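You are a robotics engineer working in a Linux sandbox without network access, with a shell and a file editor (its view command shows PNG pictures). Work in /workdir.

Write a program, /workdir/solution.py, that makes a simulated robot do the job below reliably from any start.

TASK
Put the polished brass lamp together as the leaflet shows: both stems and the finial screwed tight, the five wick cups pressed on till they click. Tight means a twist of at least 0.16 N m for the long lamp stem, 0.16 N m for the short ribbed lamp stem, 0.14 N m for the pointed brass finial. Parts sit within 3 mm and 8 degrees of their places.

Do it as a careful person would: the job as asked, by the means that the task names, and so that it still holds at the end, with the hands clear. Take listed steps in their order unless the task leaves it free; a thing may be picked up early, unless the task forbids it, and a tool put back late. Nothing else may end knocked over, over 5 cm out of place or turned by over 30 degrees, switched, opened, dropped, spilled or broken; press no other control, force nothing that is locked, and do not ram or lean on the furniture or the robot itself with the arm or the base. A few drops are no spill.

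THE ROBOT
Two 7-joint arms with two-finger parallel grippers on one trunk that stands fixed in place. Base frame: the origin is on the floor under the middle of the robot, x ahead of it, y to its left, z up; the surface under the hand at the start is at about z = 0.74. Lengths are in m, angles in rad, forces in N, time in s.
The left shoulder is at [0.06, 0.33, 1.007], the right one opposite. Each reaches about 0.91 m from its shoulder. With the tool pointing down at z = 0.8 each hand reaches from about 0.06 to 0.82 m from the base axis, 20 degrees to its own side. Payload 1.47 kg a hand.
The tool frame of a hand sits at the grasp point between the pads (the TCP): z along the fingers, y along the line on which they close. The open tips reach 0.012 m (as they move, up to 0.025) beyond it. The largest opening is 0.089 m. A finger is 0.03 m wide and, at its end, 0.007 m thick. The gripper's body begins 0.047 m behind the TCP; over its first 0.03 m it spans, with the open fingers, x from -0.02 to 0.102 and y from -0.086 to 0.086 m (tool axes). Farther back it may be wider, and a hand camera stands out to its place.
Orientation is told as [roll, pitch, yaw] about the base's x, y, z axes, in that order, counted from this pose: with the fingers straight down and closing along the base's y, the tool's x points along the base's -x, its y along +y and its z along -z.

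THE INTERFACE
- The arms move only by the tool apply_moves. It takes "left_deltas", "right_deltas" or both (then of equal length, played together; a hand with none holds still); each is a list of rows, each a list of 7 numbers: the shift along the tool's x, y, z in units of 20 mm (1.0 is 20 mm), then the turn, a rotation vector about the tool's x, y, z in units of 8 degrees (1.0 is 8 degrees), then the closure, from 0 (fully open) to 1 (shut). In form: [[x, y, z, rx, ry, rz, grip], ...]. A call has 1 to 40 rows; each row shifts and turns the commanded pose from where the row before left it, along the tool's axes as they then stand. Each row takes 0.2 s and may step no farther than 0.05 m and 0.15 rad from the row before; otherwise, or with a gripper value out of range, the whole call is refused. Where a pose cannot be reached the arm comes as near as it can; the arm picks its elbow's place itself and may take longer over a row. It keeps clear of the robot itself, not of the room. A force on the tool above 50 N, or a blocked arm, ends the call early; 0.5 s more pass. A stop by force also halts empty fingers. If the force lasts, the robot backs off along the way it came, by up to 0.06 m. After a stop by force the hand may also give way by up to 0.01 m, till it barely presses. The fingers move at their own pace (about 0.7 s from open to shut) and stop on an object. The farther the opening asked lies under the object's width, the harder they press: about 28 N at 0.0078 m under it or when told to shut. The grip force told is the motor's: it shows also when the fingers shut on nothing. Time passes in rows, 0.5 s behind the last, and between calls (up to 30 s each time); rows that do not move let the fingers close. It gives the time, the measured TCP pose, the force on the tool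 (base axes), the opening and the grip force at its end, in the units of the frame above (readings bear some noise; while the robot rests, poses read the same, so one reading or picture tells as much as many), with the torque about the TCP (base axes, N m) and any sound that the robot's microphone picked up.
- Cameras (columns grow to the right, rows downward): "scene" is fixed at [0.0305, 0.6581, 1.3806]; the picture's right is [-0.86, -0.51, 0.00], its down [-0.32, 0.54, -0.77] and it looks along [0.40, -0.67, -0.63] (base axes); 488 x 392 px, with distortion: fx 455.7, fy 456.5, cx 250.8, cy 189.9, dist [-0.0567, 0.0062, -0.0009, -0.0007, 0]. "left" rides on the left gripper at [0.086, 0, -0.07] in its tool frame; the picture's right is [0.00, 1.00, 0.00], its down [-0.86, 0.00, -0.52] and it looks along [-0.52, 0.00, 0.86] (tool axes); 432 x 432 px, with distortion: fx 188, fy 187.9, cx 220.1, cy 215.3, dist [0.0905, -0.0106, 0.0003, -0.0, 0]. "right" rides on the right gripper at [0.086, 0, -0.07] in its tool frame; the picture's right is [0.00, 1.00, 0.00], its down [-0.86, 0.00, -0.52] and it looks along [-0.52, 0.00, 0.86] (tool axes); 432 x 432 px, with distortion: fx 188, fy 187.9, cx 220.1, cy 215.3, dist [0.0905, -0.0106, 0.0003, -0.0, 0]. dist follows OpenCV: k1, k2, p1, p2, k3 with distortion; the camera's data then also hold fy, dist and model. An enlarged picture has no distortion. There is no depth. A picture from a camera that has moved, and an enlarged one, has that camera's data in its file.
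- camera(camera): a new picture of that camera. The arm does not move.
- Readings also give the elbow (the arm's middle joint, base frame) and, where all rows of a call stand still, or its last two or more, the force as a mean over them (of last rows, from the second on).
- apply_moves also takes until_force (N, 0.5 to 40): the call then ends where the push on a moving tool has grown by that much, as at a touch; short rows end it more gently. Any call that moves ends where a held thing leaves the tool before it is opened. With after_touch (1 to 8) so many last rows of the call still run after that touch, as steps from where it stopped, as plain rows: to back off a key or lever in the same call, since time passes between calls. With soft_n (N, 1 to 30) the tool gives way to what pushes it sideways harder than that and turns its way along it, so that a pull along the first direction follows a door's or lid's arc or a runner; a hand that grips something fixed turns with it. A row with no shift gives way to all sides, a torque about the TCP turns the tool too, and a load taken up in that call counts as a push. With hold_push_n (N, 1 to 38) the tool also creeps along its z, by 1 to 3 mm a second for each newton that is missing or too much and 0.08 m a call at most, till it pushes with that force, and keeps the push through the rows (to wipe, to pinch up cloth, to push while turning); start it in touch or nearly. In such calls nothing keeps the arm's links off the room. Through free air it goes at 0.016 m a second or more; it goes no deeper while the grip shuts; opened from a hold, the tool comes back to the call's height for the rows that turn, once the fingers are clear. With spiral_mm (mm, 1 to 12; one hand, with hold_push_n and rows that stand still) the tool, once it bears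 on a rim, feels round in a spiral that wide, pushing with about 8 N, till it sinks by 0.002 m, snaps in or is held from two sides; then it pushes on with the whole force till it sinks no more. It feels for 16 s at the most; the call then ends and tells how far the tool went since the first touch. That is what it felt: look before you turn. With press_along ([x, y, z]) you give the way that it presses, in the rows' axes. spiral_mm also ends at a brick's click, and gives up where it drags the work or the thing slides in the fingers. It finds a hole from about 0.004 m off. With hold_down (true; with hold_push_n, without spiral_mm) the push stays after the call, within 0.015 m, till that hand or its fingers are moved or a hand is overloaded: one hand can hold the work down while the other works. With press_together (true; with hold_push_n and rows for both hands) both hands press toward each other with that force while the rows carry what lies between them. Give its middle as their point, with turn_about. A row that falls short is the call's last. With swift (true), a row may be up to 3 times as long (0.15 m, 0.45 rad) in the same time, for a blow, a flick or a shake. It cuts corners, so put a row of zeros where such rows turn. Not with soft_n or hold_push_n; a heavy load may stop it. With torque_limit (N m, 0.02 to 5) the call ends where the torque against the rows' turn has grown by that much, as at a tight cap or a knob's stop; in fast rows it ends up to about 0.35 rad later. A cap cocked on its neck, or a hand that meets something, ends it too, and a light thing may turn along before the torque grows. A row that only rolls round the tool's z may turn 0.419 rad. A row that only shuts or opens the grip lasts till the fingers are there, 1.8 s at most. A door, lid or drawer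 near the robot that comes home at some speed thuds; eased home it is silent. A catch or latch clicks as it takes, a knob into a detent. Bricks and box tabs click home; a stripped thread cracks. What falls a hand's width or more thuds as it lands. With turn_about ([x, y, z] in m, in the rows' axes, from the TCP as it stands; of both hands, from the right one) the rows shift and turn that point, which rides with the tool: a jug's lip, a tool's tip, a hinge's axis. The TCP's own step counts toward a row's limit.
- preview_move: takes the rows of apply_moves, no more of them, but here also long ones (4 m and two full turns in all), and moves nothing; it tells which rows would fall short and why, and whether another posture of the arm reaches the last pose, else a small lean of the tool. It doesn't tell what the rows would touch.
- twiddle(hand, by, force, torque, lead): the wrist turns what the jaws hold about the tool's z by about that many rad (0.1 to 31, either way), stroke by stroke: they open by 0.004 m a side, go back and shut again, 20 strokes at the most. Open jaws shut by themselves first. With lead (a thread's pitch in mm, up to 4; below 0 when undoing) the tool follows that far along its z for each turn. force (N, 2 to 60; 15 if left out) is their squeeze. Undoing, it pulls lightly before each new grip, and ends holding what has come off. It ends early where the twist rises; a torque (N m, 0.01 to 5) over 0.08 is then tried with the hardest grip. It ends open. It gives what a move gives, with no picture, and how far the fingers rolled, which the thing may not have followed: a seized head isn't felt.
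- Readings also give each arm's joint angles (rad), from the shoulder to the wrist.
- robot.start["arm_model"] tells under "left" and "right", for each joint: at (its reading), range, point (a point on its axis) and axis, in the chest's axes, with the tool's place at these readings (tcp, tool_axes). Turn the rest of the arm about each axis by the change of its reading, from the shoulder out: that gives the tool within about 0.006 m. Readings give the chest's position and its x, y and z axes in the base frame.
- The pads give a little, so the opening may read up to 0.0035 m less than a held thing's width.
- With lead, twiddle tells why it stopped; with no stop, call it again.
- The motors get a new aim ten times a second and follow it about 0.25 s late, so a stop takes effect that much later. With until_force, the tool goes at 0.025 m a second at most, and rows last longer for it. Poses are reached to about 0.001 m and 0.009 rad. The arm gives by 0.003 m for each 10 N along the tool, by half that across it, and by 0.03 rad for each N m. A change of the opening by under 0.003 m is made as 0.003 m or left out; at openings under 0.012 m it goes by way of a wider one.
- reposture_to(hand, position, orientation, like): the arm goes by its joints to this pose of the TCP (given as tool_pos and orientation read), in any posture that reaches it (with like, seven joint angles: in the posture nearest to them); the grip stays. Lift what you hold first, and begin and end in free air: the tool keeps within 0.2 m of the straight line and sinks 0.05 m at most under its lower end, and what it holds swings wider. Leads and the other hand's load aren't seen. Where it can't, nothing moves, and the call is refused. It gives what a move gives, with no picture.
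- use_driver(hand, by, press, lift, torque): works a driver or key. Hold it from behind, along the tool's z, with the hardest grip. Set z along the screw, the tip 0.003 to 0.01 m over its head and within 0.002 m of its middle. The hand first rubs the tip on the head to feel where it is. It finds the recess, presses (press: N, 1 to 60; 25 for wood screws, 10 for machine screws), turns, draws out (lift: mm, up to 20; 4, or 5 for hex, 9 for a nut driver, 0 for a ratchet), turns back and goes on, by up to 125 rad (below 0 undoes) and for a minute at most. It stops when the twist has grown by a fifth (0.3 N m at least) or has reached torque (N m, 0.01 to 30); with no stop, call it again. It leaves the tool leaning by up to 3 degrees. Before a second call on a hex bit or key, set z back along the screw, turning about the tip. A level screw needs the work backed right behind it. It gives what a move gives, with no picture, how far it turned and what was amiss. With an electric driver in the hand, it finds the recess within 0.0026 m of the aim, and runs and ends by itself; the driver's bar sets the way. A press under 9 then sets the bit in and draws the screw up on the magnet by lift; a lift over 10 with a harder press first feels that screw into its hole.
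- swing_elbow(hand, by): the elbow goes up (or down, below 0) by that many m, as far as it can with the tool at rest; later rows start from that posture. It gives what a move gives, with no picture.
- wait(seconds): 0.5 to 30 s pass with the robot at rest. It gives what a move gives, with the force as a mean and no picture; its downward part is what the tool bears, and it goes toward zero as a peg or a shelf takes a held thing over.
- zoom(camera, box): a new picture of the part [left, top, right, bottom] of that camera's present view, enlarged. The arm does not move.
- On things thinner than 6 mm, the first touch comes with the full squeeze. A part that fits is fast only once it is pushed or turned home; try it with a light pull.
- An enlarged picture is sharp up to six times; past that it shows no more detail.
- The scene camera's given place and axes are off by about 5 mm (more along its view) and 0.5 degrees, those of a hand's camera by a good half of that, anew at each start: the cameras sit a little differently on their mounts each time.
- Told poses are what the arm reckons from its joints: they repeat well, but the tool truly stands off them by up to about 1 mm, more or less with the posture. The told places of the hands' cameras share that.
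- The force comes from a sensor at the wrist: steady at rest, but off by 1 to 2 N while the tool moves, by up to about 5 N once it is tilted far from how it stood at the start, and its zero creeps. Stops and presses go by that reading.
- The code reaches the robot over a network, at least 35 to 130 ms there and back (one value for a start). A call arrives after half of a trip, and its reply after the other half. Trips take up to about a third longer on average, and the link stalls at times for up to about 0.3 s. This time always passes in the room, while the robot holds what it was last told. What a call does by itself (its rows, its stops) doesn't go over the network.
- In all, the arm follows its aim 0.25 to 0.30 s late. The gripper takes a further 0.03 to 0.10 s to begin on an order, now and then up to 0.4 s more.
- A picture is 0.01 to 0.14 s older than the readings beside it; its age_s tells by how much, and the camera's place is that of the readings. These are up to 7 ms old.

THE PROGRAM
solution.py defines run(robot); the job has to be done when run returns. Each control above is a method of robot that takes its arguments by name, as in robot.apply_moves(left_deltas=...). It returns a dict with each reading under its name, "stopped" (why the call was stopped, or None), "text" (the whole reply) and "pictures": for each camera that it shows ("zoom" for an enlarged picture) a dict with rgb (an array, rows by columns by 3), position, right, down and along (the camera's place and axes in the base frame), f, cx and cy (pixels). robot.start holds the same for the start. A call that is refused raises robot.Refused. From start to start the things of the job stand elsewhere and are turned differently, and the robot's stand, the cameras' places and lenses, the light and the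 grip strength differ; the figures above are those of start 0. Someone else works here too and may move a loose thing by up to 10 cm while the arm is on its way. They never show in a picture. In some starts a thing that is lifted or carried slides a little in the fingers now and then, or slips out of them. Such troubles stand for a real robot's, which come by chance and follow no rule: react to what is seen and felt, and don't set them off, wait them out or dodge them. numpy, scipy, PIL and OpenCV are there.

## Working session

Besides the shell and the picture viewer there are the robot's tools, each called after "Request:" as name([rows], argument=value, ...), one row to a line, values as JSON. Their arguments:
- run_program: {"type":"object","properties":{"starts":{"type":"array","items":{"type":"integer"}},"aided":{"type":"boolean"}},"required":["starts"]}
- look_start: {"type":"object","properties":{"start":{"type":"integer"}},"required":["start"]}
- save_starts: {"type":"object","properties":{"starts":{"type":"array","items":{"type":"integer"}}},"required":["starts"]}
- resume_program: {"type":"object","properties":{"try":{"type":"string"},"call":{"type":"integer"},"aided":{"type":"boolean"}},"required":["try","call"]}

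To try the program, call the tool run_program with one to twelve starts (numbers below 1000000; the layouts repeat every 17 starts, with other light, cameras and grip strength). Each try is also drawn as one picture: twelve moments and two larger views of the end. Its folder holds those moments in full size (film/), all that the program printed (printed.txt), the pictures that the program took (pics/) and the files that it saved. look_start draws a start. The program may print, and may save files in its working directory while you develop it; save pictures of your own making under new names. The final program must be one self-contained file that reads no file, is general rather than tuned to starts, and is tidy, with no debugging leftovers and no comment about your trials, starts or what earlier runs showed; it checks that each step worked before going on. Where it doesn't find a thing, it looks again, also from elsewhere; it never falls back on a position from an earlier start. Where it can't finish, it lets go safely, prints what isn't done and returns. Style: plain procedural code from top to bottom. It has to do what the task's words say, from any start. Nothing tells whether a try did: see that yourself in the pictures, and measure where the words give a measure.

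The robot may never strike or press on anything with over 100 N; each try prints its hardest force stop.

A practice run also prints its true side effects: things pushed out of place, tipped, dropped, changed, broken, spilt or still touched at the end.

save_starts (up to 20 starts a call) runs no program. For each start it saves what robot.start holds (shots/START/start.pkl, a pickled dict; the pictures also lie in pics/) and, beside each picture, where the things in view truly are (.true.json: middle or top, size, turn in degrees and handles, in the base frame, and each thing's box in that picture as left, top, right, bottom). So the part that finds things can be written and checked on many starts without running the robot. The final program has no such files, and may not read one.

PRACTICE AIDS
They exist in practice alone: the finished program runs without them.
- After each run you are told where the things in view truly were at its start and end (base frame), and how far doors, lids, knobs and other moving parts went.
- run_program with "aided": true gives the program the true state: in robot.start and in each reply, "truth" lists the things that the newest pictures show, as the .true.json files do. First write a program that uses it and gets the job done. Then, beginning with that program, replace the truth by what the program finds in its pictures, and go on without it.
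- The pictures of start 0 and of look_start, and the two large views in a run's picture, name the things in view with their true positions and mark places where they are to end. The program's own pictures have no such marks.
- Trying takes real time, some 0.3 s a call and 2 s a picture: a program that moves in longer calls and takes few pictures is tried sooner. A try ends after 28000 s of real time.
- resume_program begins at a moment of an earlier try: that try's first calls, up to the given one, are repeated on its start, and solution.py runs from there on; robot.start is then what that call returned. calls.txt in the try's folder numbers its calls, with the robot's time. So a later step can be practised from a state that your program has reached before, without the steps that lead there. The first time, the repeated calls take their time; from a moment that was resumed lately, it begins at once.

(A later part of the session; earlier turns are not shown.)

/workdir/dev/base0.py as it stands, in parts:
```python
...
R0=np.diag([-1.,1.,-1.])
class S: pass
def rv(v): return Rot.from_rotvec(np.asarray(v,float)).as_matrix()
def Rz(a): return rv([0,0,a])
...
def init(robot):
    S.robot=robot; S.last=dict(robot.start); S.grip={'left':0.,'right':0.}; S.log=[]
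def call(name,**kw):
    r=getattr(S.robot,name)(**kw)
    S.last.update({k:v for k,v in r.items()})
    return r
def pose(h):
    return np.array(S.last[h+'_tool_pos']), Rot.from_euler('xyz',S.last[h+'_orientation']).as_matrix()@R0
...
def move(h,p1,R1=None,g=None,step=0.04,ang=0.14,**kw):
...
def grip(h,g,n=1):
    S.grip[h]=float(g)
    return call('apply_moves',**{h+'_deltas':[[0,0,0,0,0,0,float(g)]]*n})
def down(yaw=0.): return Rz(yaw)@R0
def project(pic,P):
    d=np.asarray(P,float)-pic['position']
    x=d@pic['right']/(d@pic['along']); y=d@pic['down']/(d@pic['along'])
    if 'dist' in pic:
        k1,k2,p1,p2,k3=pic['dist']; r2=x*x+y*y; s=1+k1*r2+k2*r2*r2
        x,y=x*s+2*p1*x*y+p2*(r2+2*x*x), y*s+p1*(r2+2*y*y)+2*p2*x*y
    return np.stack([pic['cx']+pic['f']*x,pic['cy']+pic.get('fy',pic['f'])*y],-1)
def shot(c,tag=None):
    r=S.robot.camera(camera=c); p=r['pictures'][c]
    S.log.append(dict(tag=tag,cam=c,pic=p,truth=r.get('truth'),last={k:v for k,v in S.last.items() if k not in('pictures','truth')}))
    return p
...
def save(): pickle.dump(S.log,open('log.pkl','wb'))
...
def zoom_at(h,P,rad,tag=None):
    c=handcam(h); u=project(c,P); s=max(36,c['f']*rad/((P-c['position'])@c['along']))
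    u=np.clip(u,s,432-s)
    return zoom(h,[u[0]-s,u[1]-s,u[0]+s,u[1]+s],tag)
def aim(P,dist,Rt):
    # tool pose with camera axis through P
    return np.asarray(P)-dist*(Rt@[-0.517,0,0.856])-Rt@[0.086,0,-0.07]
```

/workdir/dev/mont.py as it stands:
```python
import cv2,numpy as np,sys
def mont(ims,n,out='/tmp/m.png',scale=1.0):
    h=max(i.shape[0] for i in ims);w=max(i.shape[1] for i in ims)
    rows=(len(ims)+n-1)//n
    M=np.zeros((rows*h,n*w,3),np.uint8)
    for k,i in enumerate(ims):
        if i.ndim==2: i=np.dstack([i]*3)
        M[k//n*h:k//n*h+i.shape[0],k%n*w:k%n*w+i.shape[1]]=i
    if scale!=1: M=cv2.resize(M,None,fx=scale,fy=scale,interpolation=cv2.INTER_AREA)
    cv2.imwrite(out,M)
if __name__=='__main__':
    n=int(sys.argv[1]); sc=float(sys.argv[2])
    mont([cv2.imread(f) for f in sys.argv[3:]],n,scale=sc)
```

View /tmp/m1.png

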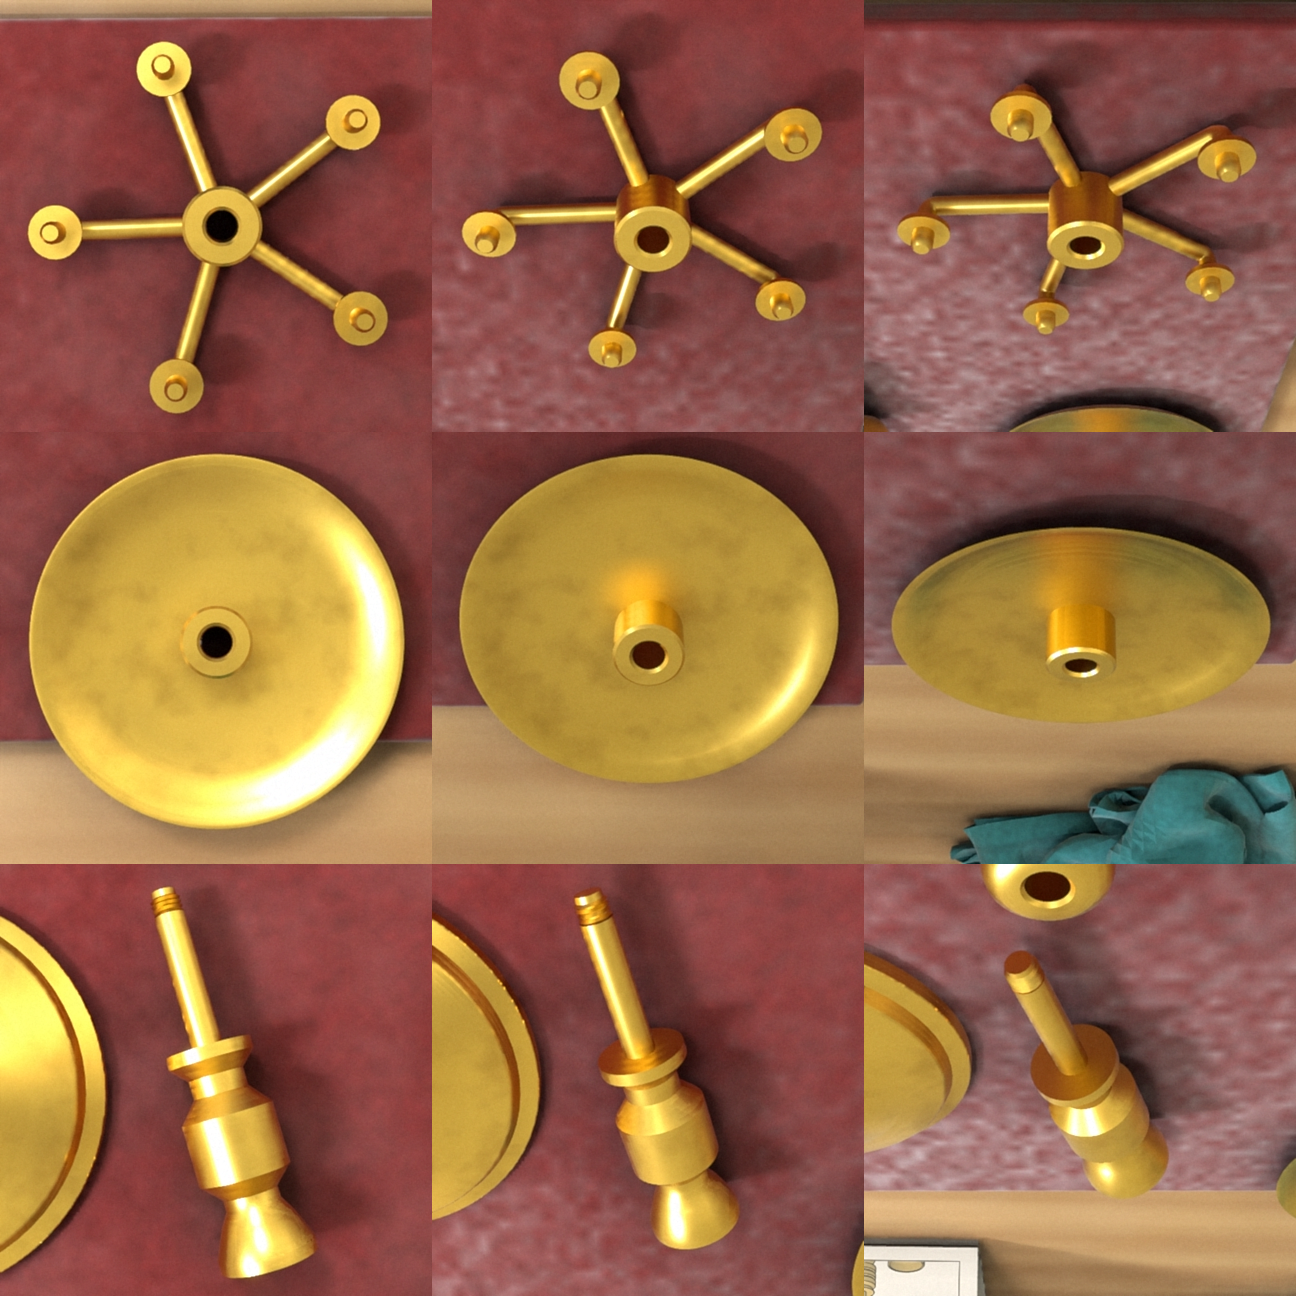

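View /tmp/m2.png

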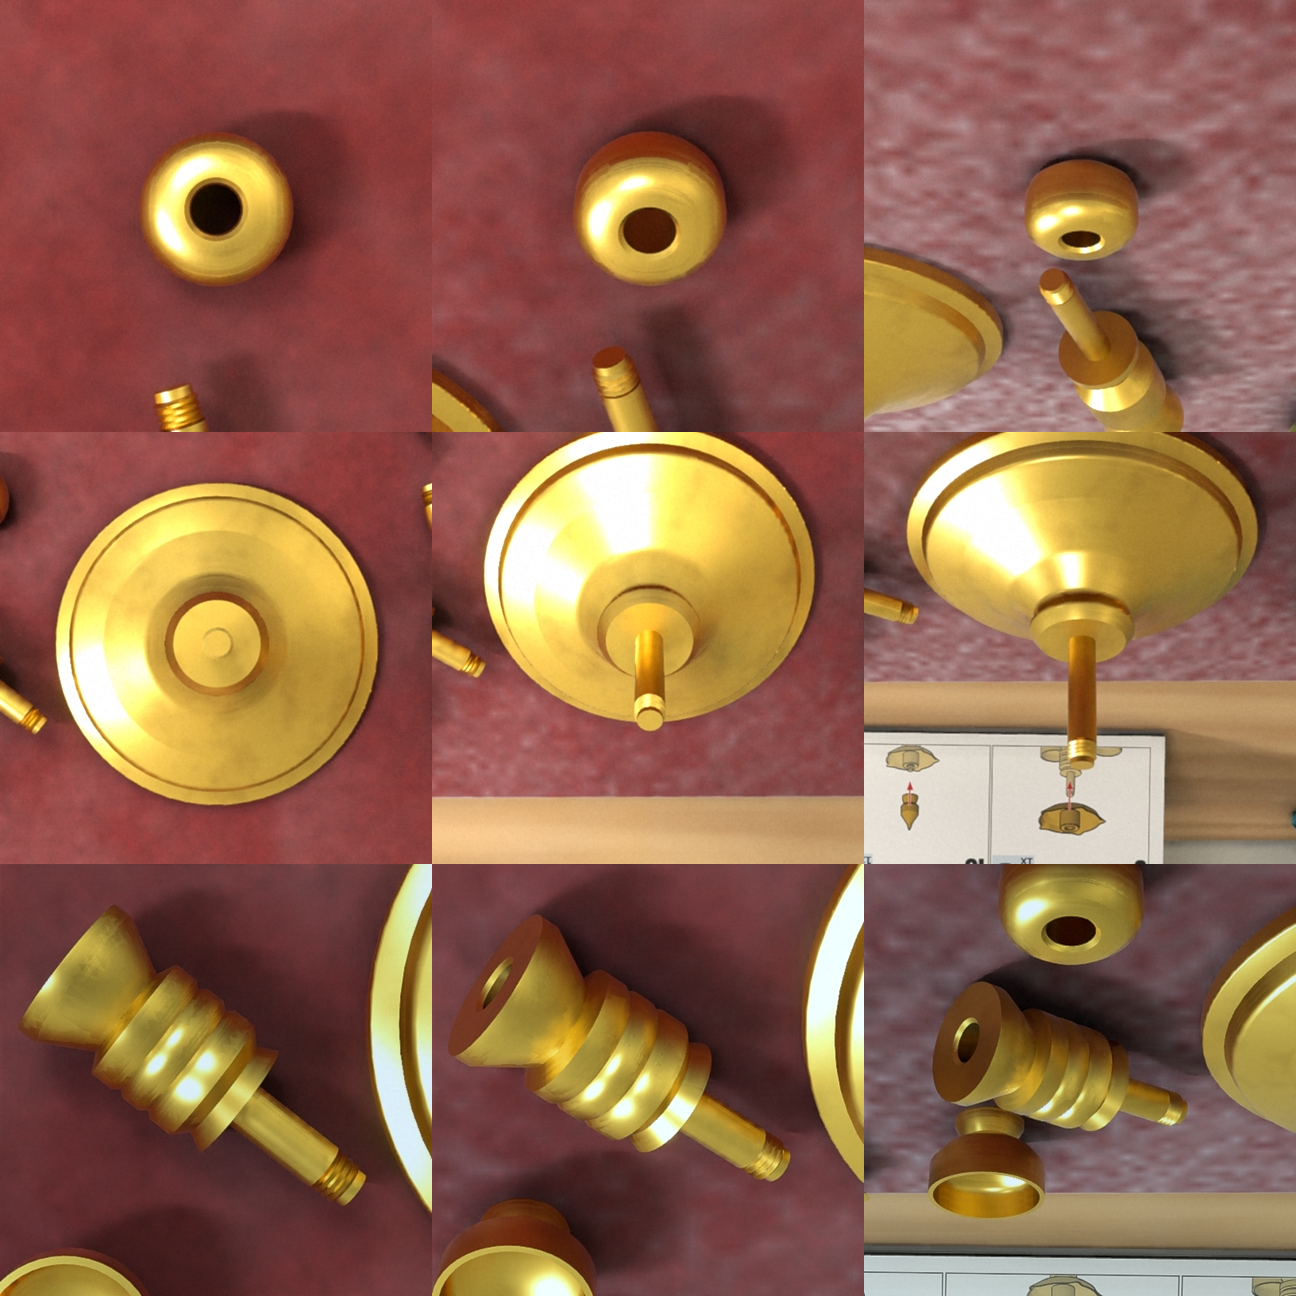

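View /tmp/m3.png

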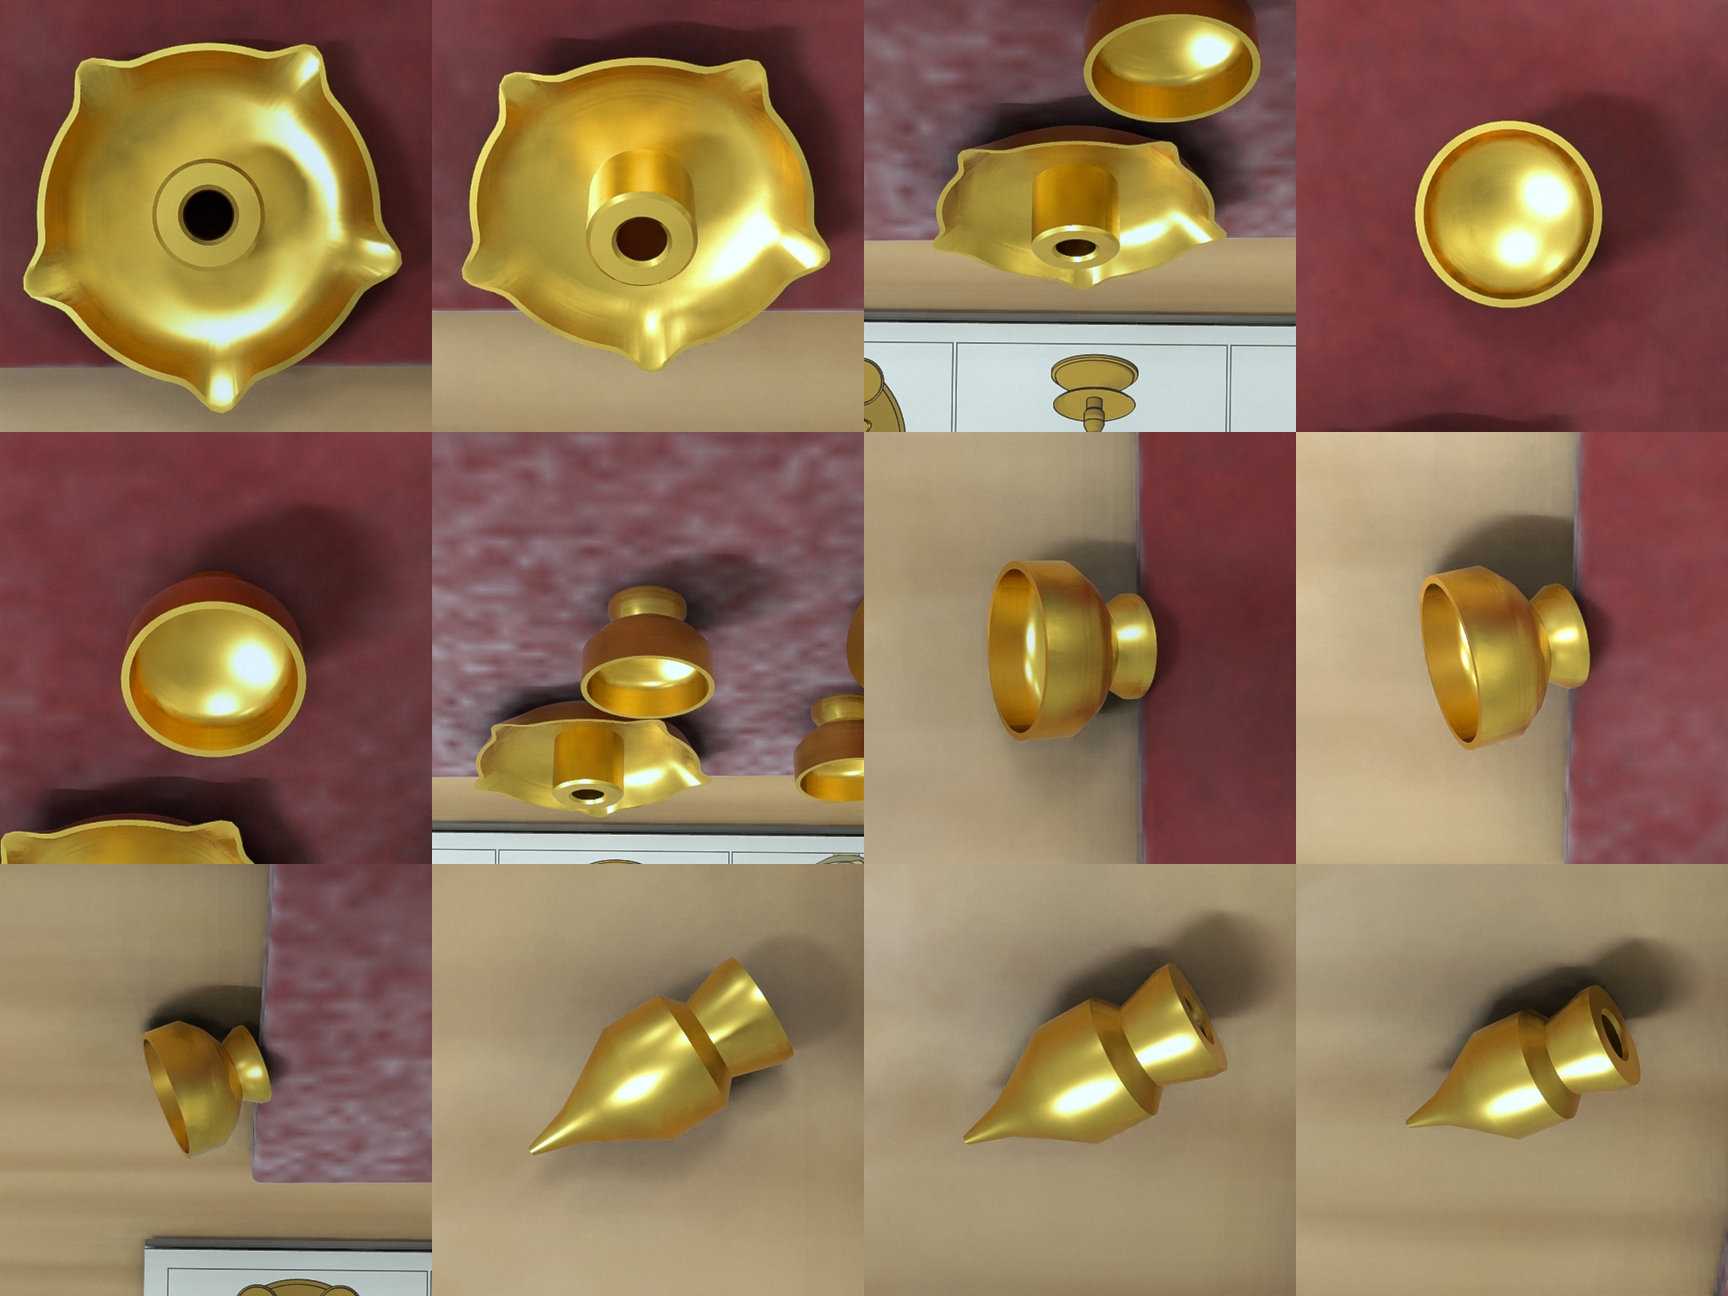

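```bash
cd /workdir/dev; cat > prof.py <<'E'
import pickle,numpy as np,cv2
from base0 import *
from mont import mont
L=pickle.load(open('../runs/003_start0/log.pkl','rb'))
def yel(rgb):
    f=rgb.astype(np.float32)+6
    return np.log(f[...,1]/f[...,2])
outs=[]
for idx,zc,length in ((6,0.766,122),(16,0.766,74),(28,0.754,56),(25,0.755,30)):
    e=L[idx]; p=e['pic']; print(e['tag'])
    y=cv2.GaussianBlur(yel(p['rgb']),(0,0),0.8); m=((y>0.45)|(p['rgb'].min(2)>225)).astype(np.uint8)
    n,lab=cv2.connectedComponents(m); 
    k=np.bincount(lab[190:240,190:240].ravel(),minlength=n); k[0]=0; m=(lab==k.argmax())
    v,u=np.nonzero(m)
    d=p['along']+((u-p['cx'])/p['f'])[:,None]*p['right']+((v-p['cy'])/p['f'])[:,None]*p['down']
    P=p['position']+d*((zc-p['position'][2])/d[:,2])[:,None]
    c=P.mean(0); a=np.linalg.svd(P-c,full_matrices=False)[2][0 if length>30 else 1]
    t=(P-c)@a; b=np.cross([0,0,1],a)
    if np.abs((P-c)@b)[t>t.max()-0.003].max()>np.abs((P-c)@b)[t<t.min()+0.003].max() and length>30: a=-a;b=-b;t=-t
    print(t.max()-t.min(),c,a)
    o=c+a*t.min()
    X,Y=np.meshgrid(np.arange(-50,1300)/1e4,np.arange(-200,200)/1e4)
    uv=project(p,o+X[...,None]*a+Y[...,None]*b).astype(np.float32)
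    im=cv2.remap(p['rgb'][...,::-1],uv[...,0],uv[...,1],cv2.INTER_CUBIC)
    for x in range(0,130,5):
        cv2.line(im,(50+x*10,0),(50+x*10,15),(255,255,255)); cv2.putText(im,str(x),(42+x*10,28),0,0.4,(255,255,255))
    mm=cv2.remap(m.astype(np.float32),uv[...,0],uv[...,1],cv2.INTER_LINEAR)
    w=mm.sum(0)/20
    print(' '.join(f'{x}:{w[50+x*10]:.1f}' for x in range(0,length+2)))
    outs.append(im)
mont(outs,1,'/tmp/m1.png',0.8)
ims=[]
for i in range(17):
    s=pickle.load(open(f'../shots/{i}/start.pkl','rb'))
    r=s['pictures']['right']['rgb'][:260]
    ims+= [r[...,::-1], cv2.applyColorMap(np.clip(yel(r)*200+20,0,255).astype(np.uint8),cv2.COLORMAP_TURBO)]
mont(ims[2:26],4,'/tmp/m2.png',0.9)
E
python3 prof.py
```

```text
long
0.12862184819257405 [0.43605262 0.1190011  0.766     ] [-9.59069509e-01 -2.83170756e-01  1.63492852e-25]
0:1.5 1:8.2 2:10.9 3:12.0 4:12.7 5:13.1 6:13.4 7:12.2 8:12.0 9:13.1 10:12.4 11:12.1 12:11.9 13:11.4 14:11.4 15:11.5 16:10.9 17:10.3 18:9.9 19:9.2 20:8.6 21:8.4 22:7.1 23:8.5 24:8.5 25:8.7 26:8.8 27:9.3 28:10.1 29:11.0 30:11.9 31:12.2 32:13.6 33:14.2 34:14.3 35:14.2 36:14.2 37:14.3 38:14.3 39:14.5 40:14.3 41:14.3 42:14.2 43:14.2 44:14.2 45:14.3 46:14.5 47:14.6 48:14.6 49:14.3 50:14.2 51:14.2 52:14.3 53:13.5 54:14.3 55:13.3 56:12.6 57:11.7 58:10.9 59:10.1 60:9.1 61:8.8 62:8.9 63:8.8 64:8.8 65:8.8 66:8.9 67:9.7 68:10.4 69:11.1 70:12.1 71:13.2 72:12.5 73:13.4 74:13.2 75:13.1 76:11.4 77:5.1 78:5.0 79:4.8 80:4.8 81:4.7 82:4.5 83:4.8 84:4.9 85:4.8 86:4.9 87:4.9 88:4.7 89:4.8 90:4.8 91:4.5 92:4.5 93:4.7 94:4.7 95:4.6 96:4.5 97:4.6 98:4.6 99:4.5 100:4.5 101:4.4 102:4.1 103:4.2 104:4.3 105:4.1 106:4.0 107:4.0 108:3.5 109:3.7 110:3.8 111:3.7 112:3.7 113:3.7 114:3.7 115:3.7 116:3.7 117:3.6 118:3.7 119:3.7 120:3.5 121:4.6 122:4.7 123:4.6
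short
0.07927628920013663 [ 0.43416289 -0.09884968  0.766     ] [6.14641519e-01 7.88806569e-01 6.98548042e-26]
0:1.7 1:12.7 2:16.2 3:16.3 4:16.3 5:16.2 6:16.1 7:15.6 8:15.0 9:14.5 10:14.0 11:13.4 12:12.8 13:12.3 14:11.8 15:11.3 16:10.7 17:10.4 18:10.6 19:12.4 20:14.2 21:14.2 22:14.2 23:14.2 24:14.2 25:13.9 26:13.2 27:13.3 28:10.6 29:9.1 30:12.2 31:14.2 32:14.1 33:13.3 34:13.1 35:13.9 36:9.4 37:8.8 38:9.2 39:10.8 40:12.4 41:13.5 42:12.4 43:11.5 44:11.3 45:11.7 46:12.2 47:12.8 48:12.5 49:8.3 50:5.2 51:5.3 52:5.3 53:5.2 54:5.2 55:5.1 56:5.1 57:5.1 58:5.1 59:5.1 60:5.1 61:5.1 62:5.1 63:5.1 64:5.1 65:5.1 66:5.1 67:5.2 68:5.1 69:5.2 70:5.1 71:4.8 72:4.7 73:4.5 74:4.7 75:4.7
finial
0.05971826613201864 [ 0.32262403 -0.37715893  0.754     ] [ 5.25728668e-01 -8.50652319e-01 -4.06139390e-24]
0:0.5 1:9.7 2:12.1 3:12.3 4:12.3 5:12.2 6:12.0 7:11.6 8:11.4 9:11.2 10:10.9 11:10.6 12:10.3 13:9.7 14:9.0 15:9.6 16:10.4 17:11.2 18:12.3 19:12.4 20:13.1 21:13.8 22:13.9 23:13.8 24:13.9 25:13.9 26:13.9 27:13.9 28:13.0 29:12.6 30:12.2 31:11.9 32:11.7 33:11.5 34:10.9 35:10.4 36:10.0 37:9.8 38:9.6 39:10.0 40:9.4 41:8.9 42:8.2 43:7.7 44:7.1 45:6.6 46:5.9 47:5.5 48:4.9 49:4.3 50:3.9 51:3.3 52:3.0 53:2.6 54:2.2 55:1.9 56:1.7 57:1.4
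cupt
0.0390252129429364 [ 0.47703185 -0.33651544  0.755     ] [-8.76724159e-01  4.80993503e-01 -1.50315461e-22]
0:0.5 1:2.7 2:4.1 3:5.4 4:6.8 5:8.1 6:9.1 7:10.1 8:10.8 9:11.3 10:11.6 11:12.1 12:12.5 13:12.4 14:12.6 15:13.1 16:13.9 17:14.2 18:14.3 19:16.4 20:17.0 21:17.6 22:18.3 23:19.2 24:19.4 25:19.5 26:19.4 27:19.4 28:19.2 29:19.0 30:17.3 31:16.7
```

View /tmp/m1.png

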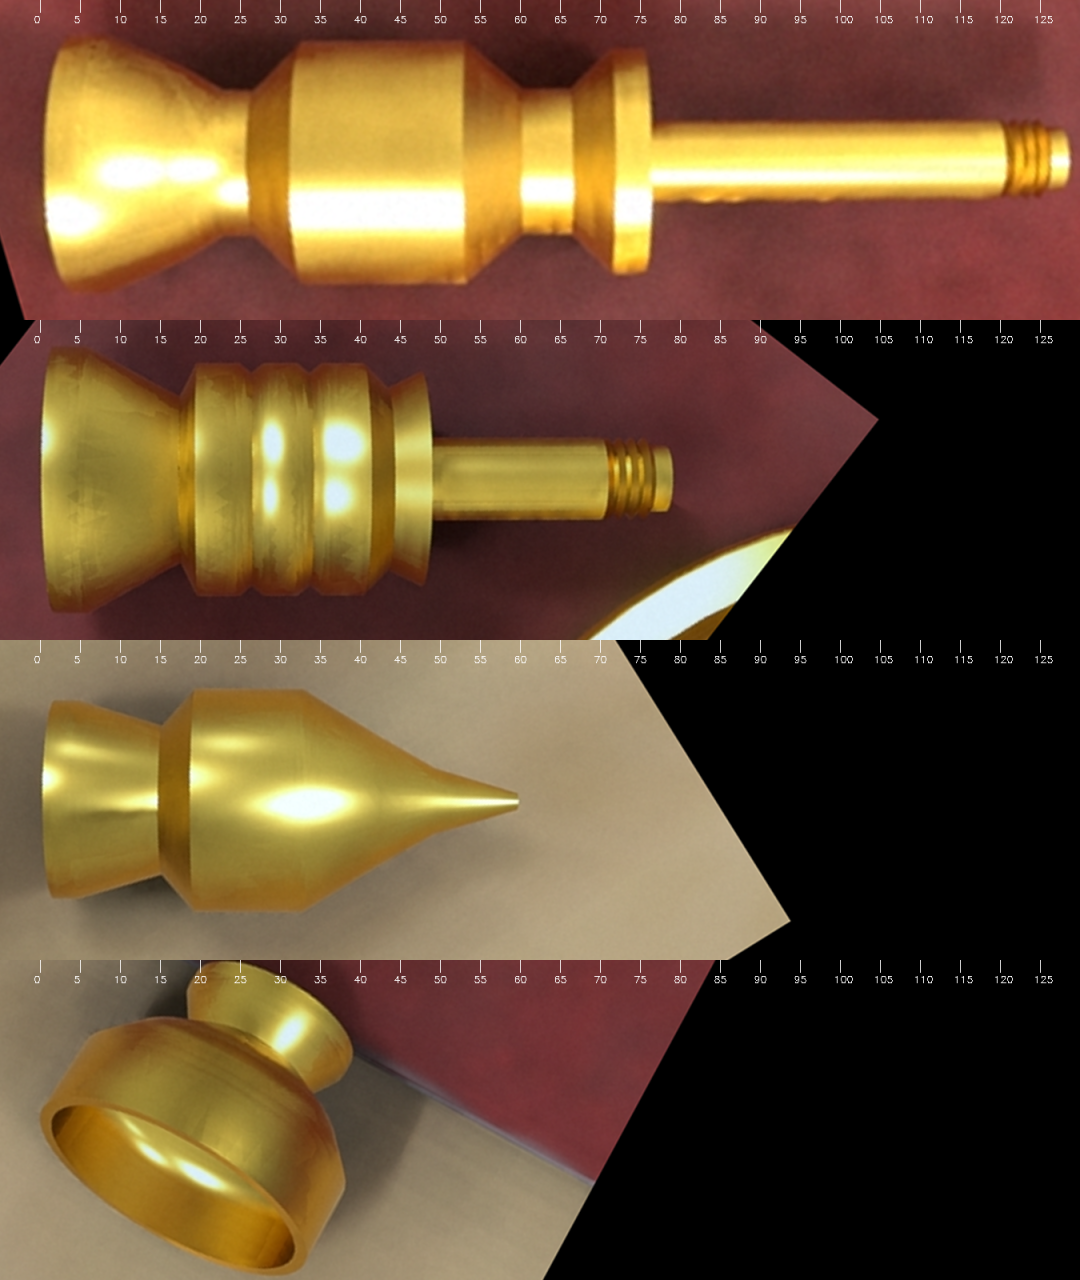

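View /tmp/m2.png

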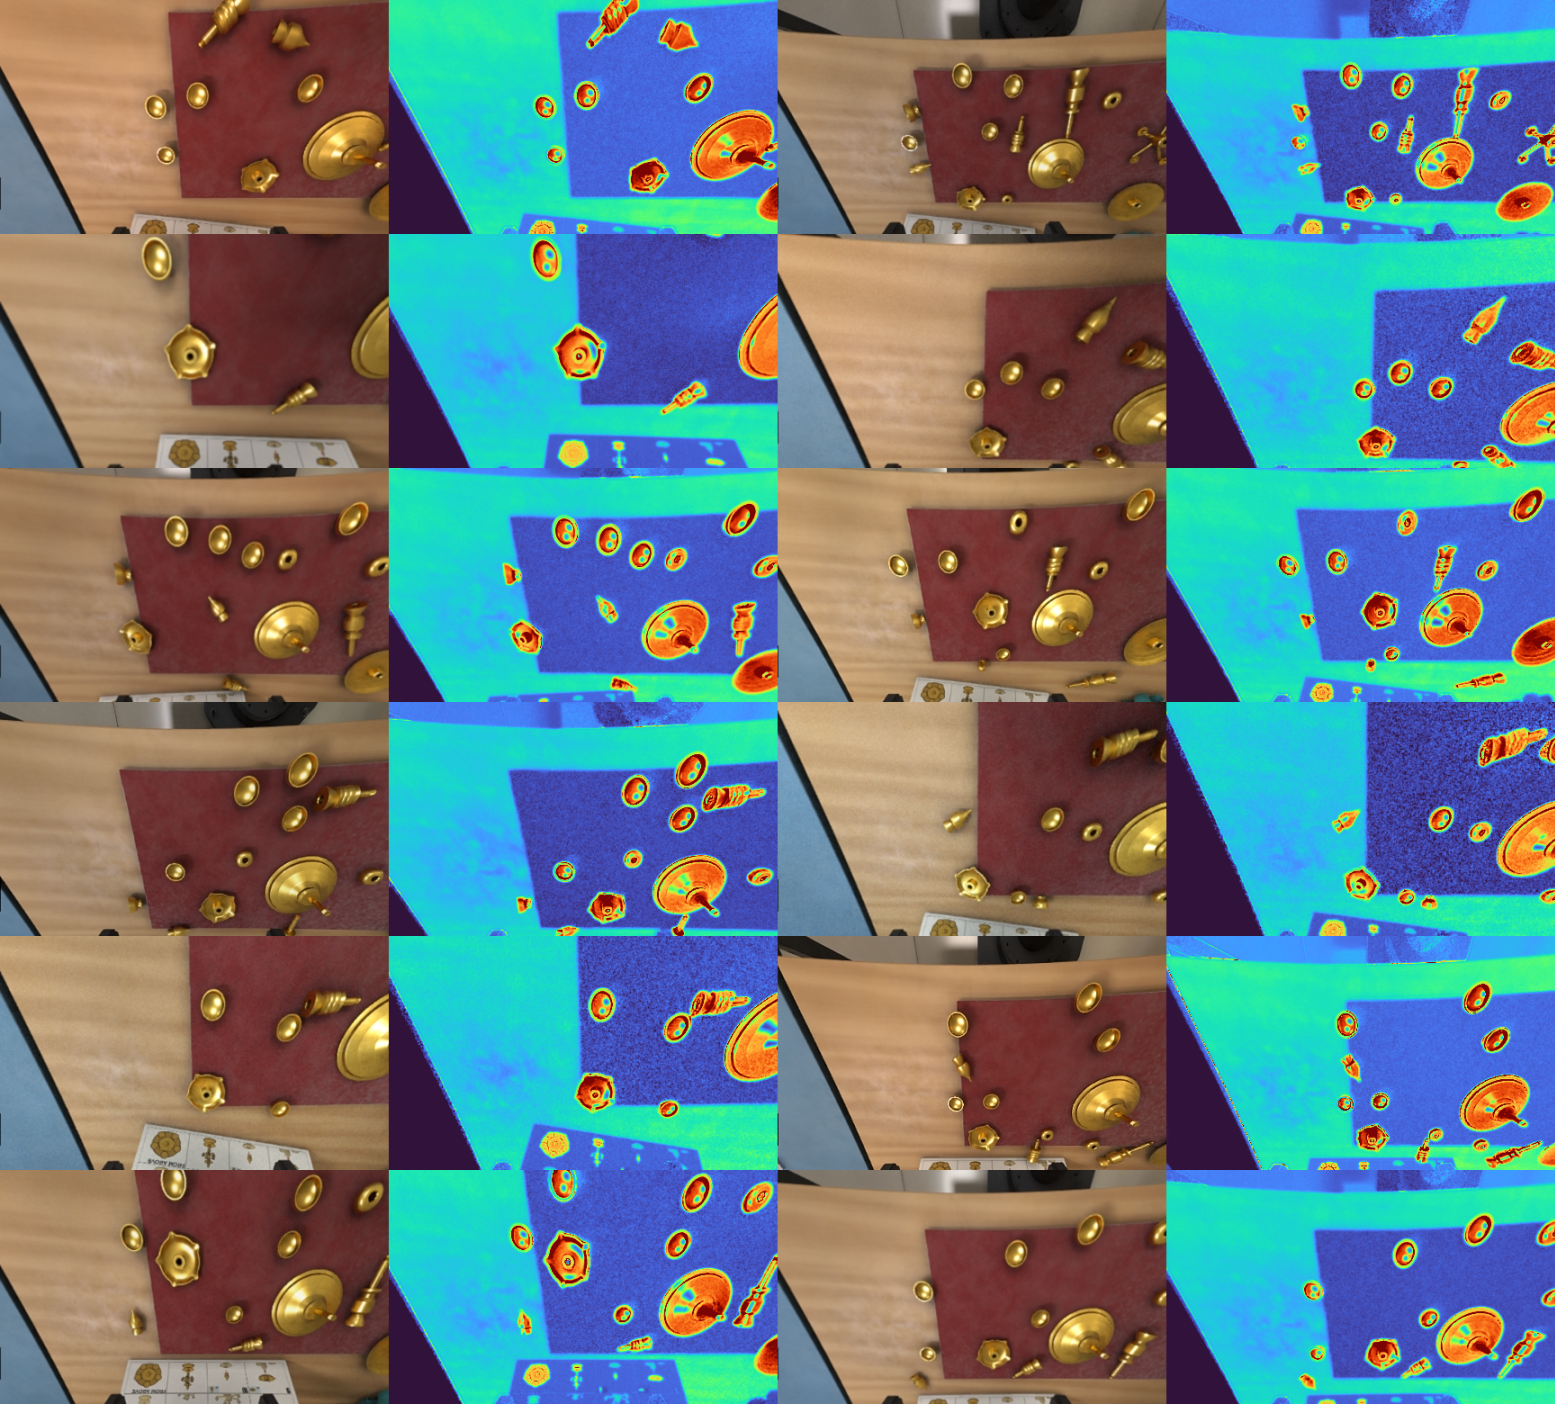

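```bash
cd /workdir/dev; cat >> base0.py <<'E'
def brief(h,r=None):
    L=S.last
    s=f"t={L['clock']} p={L[h+'_tool_pos']} o={L[h+'_orientation']} F={L[h+'_wrist_force']} T={L[h+'_ft_torque']} w={L[h+'_grip_width']} gf={L[h+'_grip_force']}"
    if r is not None:
        ex={k:v for k,v in r.items() if not k.startswith(('left_','right_','chest','text','pictures','truth','clock')) and v is not None}
        s+=' '+str(ex)
        tl=[l for l in r['text'].split('\n') if l.split(':')[0] not in r]
        if tl: s+=' TEXT '+str(tl)
    return s
def truth(n,c='scene'):
    r=S.robot.camera(camera=c)
    return [(t['name'],t['centre'],t['yaw'],t['tilt'],{k:v for k,v in t.items() if k not in('name','centre','yaw','tilt','size','foot_top_z','box')}) for t in r['truth'] if any(x in t['name'] for x in n.split('|')) and 'yaw' in t]
def settle(h,p,R=None,n=2):
    for i in range(n): r=move(h,p,R)
    return r
def W(w): return float(np.clip(1-w/0.089,0,1))
def still(h,n=2,**kw):
    return call('apply_moves',**{h+'_deltas':[[0,0,0,0,0,0,S.grip[h]]]*n},**kw)
E
cat > e2.py <<'E'
def run(robot):
    init(robot)
    T=robot.start['truth']
    def get(n,k=0): return np.array([t for t in T if n in t['name']][k]['centre'])
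    # gripper pictures
    P=np.array([0.40,-0.22,1.02])
    for i in range(4):
        move('right',P,down()); print('conv',np.round((pose('right')[0]-P)*1000,1),S.last['right_orientation'])
    Rt=Rz(-np.pi/2)@rv([0,-(np.pi/2-0.543),0])@R0
    C=P+[0,0,0.06]
    r=move('left',aim(C,0.33,Rt),Rt); print(brief('left',r))
    zoom_at('left',C+[0,0,0.04],0.16,'g_side')
    zoom_at('left',P+[0,0,0.02],0.06,'g_side2')
    move('right',P,down(np.pi/2)); print(brief('right'))
    zoom_at('left',C+[0,0,0.04],0.16,'g_front')
    for w in (0.089,0.06,0.045,0.032,0.024,0.01,0):
        r=grip('right',W(w)); print(w,brief('right',r))
        if w in(0.089,0.045,0.024,0): 
            zoom_at('left',P+[0,0,0.02],0.06,'g_w%g'%w)
            shot('right','own%g'%w)
    grip('right',0)
    move('right',[0.35,-0.40,1.1],down())
    h='left'
    F=get('foot'); D=get('drip')
    move(h,[D[0],D[1],0.95],down(),W(0.045))
    settle(h,[D[0],D[1],0.81]); shot(h,'pre')
    settle(h,[D[0],D[1],0.782]); print(brief(h))
    r=grip(h,1); print(brief(h,r))
    r=move(h,[D[0],D[1],0.92]); r=call('wait',seconds=0.5); print(brief(h,r),S.last['left_mean force']); print(truth('drip',h))
    settle(h,[F[0]+0.002,F[1]+0.001,0.885]); print(brief(h)); print(truth('drip|foot',h))
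    r=move(h,[F[0]+0.002,F[1]+0.001,0.86],until_force=3); print(brief(h,r))
    r=still(h,3,hold_push_n=8,spiral_mm=5); print(brief(h,r)); print(truth('drip|foot',h))
    r=move(h,pose(h)[0]*[1,1,0]+[0,0,0.82],until_force=6); print(brief(h,r)); print(truth('drip|foot',h))
    r=grip(h,W(0.045)); print(brief(h,r)); print(truth('drip|foot',h))
    move(h,pose(h)[0]+[0,0,0.1])
    B=get('bead')
    move(h,[B[0],B[1],0.92],down(),W(0.05))
    settle(h,[B[0],B[1],0.778]); r=grip(h,1); print(brief(h,r))
    r=move(h,[B[0],B[1],0.92]); r=call('wait',seconds=0.5); print(brief(h,r),S.last['left_mean force']); print(truth('bead',h))
    settle(h,[F[0],F[1],0.88])
    r=move(h,[F[0],F[1],0.83],until_force=3); print(brief(h,r))
    r=still(h,3,hold_push_n=8,spiral_mm=5); print(brief(h,r)); print(truth('bead|foot',h))
    r=move(h,pose(h)[0]*[1,1,0]+[0,0,0.83],until_force=6); print(brief(h,r)); print(truth('bead|foot',h))
    # sideways push
    p=pose(h)[0]
    for k in range(1,5):
        r=move(h,p+[0.002*k,0,0.002]); print('push',brief(h,r))
    print(truth('bead|foot',h))
    move(h,p)
    r=grip(h,W(0.05)); move(h,pose(h)[0]+[0,0,0.1]);  print(truth('bead|foot|drip',h))
    save()
E
cat base0.py e2.py > ../solution.py
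```

```text
(no output)
```

Request:
run_program(starts=[0], aided=true)

```text
start 0: the program ran to its end; ended at 99 s after 70 calls; force stops 0; side effects: none; picture: runs/004_start0/film.png
truly, at the start (base frame, m): wide drip dish middle [0.513, 0.258, 0.762], turned -38.0 degrees; brass bead middle [0.327, 0.107, 0.762], turned 6.0 degrees; five-armed lamp ring middle [0.299, 0.243, 0.764], turned 110.0 degrees; brass bead middle [0.368, -0.093, 0.762], turned -164.0 degrees; five-lipped oil bowl middle [0.513, -0.204, 0.763], turned 94.0 degrees; long lamp stem middle [0.423, 0.115, 0.766], turned -80.0 degrees; short ribbed lamp stem middle [0.44, -0.091, 0.766], turned -21.0 degrees; small wick cup middle [0.235, -0.302, 0.765], turned -6.0 degrees; small wick cup middle [0.492, -0.12, 0.765], turned 150.0 degrees; small wick cup middle [0.266, -0.193, 0.765], turned -99.0 degrees; small wick cup middle [0.477, -0.333, 0.755], turned -129.0 degrees; small wick cup middle [0.429, -0.185, 0.765], turned 26.0 degrees; pointed brass finial middle [0.326, -0.382, 0.754], turned 32.0 degrees; brass lamp foot middle [0.429, 0.01, 0.799], turned 90.0 degrees; red felt board middle [0.389, 0.01, 0.746], turned -90.0 degrees; brass lamp leaflet middle [0.722, -0.152, 0.873], turned -92.0 degrees
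truly, at the end (base frame, m): wide drip dish middle [0.425, 0.012, 0.808], turned -44.0 degrees; brass bead middle [0.397, 0.032, 0.811], turned 78.0 degrees; five-armed lamp ring middle [0.299, 0.243, 0.764], turned 110.0 degrees; brass bead middle [0.368, -0.093, 0.762], turned -164.0 degrees; five-lipped oil bowl middle [0.513, -0.204, 0.763], turned 94.0 degrees; long lamp stem middle [0.423, 0.115, 0.766], turned -80.0 degrees; short ribbed lamp stem middle [0.44, -0.091, 0.766], turned -21.0 degrees; small wick cup middle [0.235, -0.302, 0.765], turned -6.0 degrees; small wick cup middle [0.492, -0.12, 0.765], turned 150.0 degrees; small wick cup middle [0.266, -0.193, 0.765], turned -99.0 degrees; small wick cup middle [0.477, -0.333, 0.755], turned -129.0 degrees; small wick cup middle [0.429, -0.185, 0.765], turned 26.0 degrees; pointed brass finial middle [0.326, -0.382, 0.754], turned 32.0 degrees; brass lamp foot middle [0.425, 0.013, 0.799], turned 87.0 degrees; red felt board middle [0.389, 0.01, 0.746], turned -90.0 degrees; brass lamp leaflet middle [0.722, -0.152, 0.873], turned -92.0 degrees
s asked; the commanded pose now lies on the row's line, as far along as the tool got"}
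t=91.1 p=[0.4327, 0.007, 0.8697] o=[0.007, -0.005, 0.004] F=[1.4, 4.4, 8.5] T=[0.13, 0.04, -0.03] w=0.0 gf=22.5 {"left joints allow a turn about the tool's z of": [1.396, -5.236], 'the left tool went since the first touch': [0.0042, -0.003, 0.0]}
[('brass bead', [0.397, 0.032, 0.811], 78.0, 180, {}), ('brass bead', [0.368, -0.093, 0.762], -164.0, 0, {}), ('brass lamp foot', [0.425, 0.013, 0.799], 87.0, 0, {})]
stopped stopped in row 1 (left hand): the force on the tool changed by as much as was asked; the commanded pose now lies on the row's line, as far along as the tool got
t=92.3 p=[0.4319, 0.0065, 0.8696] o=[0.007, -0.004, 0.002] F=[0.2, 0.4, 1.1] T=[0.02, -0.02, -0.01] w=0.0 gf=23.1 {'stopped': "stopped in row 1 (left hand): the force on the tool changed by as much as was asked; the commanded pose now lies on the row's line, as far along as the tool got", "left joints allow a turn about the tool's z of": [1.396, -5.236], 'stopped in row 1 (left hand)': "the force on the tool changed by as much as was asked; the commanded pose now lies on the row's line, as far along as the tool got"}
[('brass bead', [0.397, 0.032, 0.811], 78.0, 180, {}), ('brass bead', [0.368, -0.093, 0.762], -164.0, 0, {}), ('brass lamp foot', [0.425, 0.013, 0.799], 87.0, 0, {})]
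push t=93.2 p=[0.4333, 0.0061, 0.8717] o=[0.005, -0.003, 0.002] F=[-0.1, -0.1, -0.2] T=[0.0, -0.01, 0.0] w=0.0 gf=22.6 {"left joints allow a turn about the tool's z of": [1.396, -5.236]}
push t=94.0 p=[0.4354, 0.0064, 0.8717] o=[0.005, -0.003, 0.002] F=[-0.3, 0.0, -0.2] T=[0.0, -0.05, 0.01] w=0.0 gf=23.2 {"left joints allow a turn about the tool's z of": [1.396, -5.236]}
push t=94.9 p=[0.438, 0.0069, 0.8717] o=[0.005, -0.003, 0.002] F=[-0.1, -0.1, -0.1] T=[0.02, -0.01, 0.0] w=0.0 gf=22.5 {"left joints allow a turn about the tool's z of": [1.396, -5.236]}
push t=95.7 p=[0.4409, 0.0069, 0.8718] o=[0.005, -0.003, 0.002] F=[-0.1, -0.1, -0.1] T=[0.01, -0.02, 0.0] w=0.0 gf=22.9 {"left joints allow a turn about the tool's z of": [1.396, -5.236]}
[('brass bead', [0.397, 0.032, 0.811], 78.0, 180, {}), ('brass bead', [0.368, -0.093, 0.762], -164.0, 0, {}), ('brass lamp foot', [0.425, 0.013, 0.799], 87.0, 0, {})]
[('wide drip dish', [0.425, 0.012, 0.808], -44.0, 0, {}), ('brass bead', [0.397, 0.032, 0.811], 78.0, 180, {}), ('brass bead', [0.368, -0.093, 0.762], -164.0, 0, {}), ('brass lamp foot', [0.425, 0.013, 0.799], 87.0, 0, {})]
```

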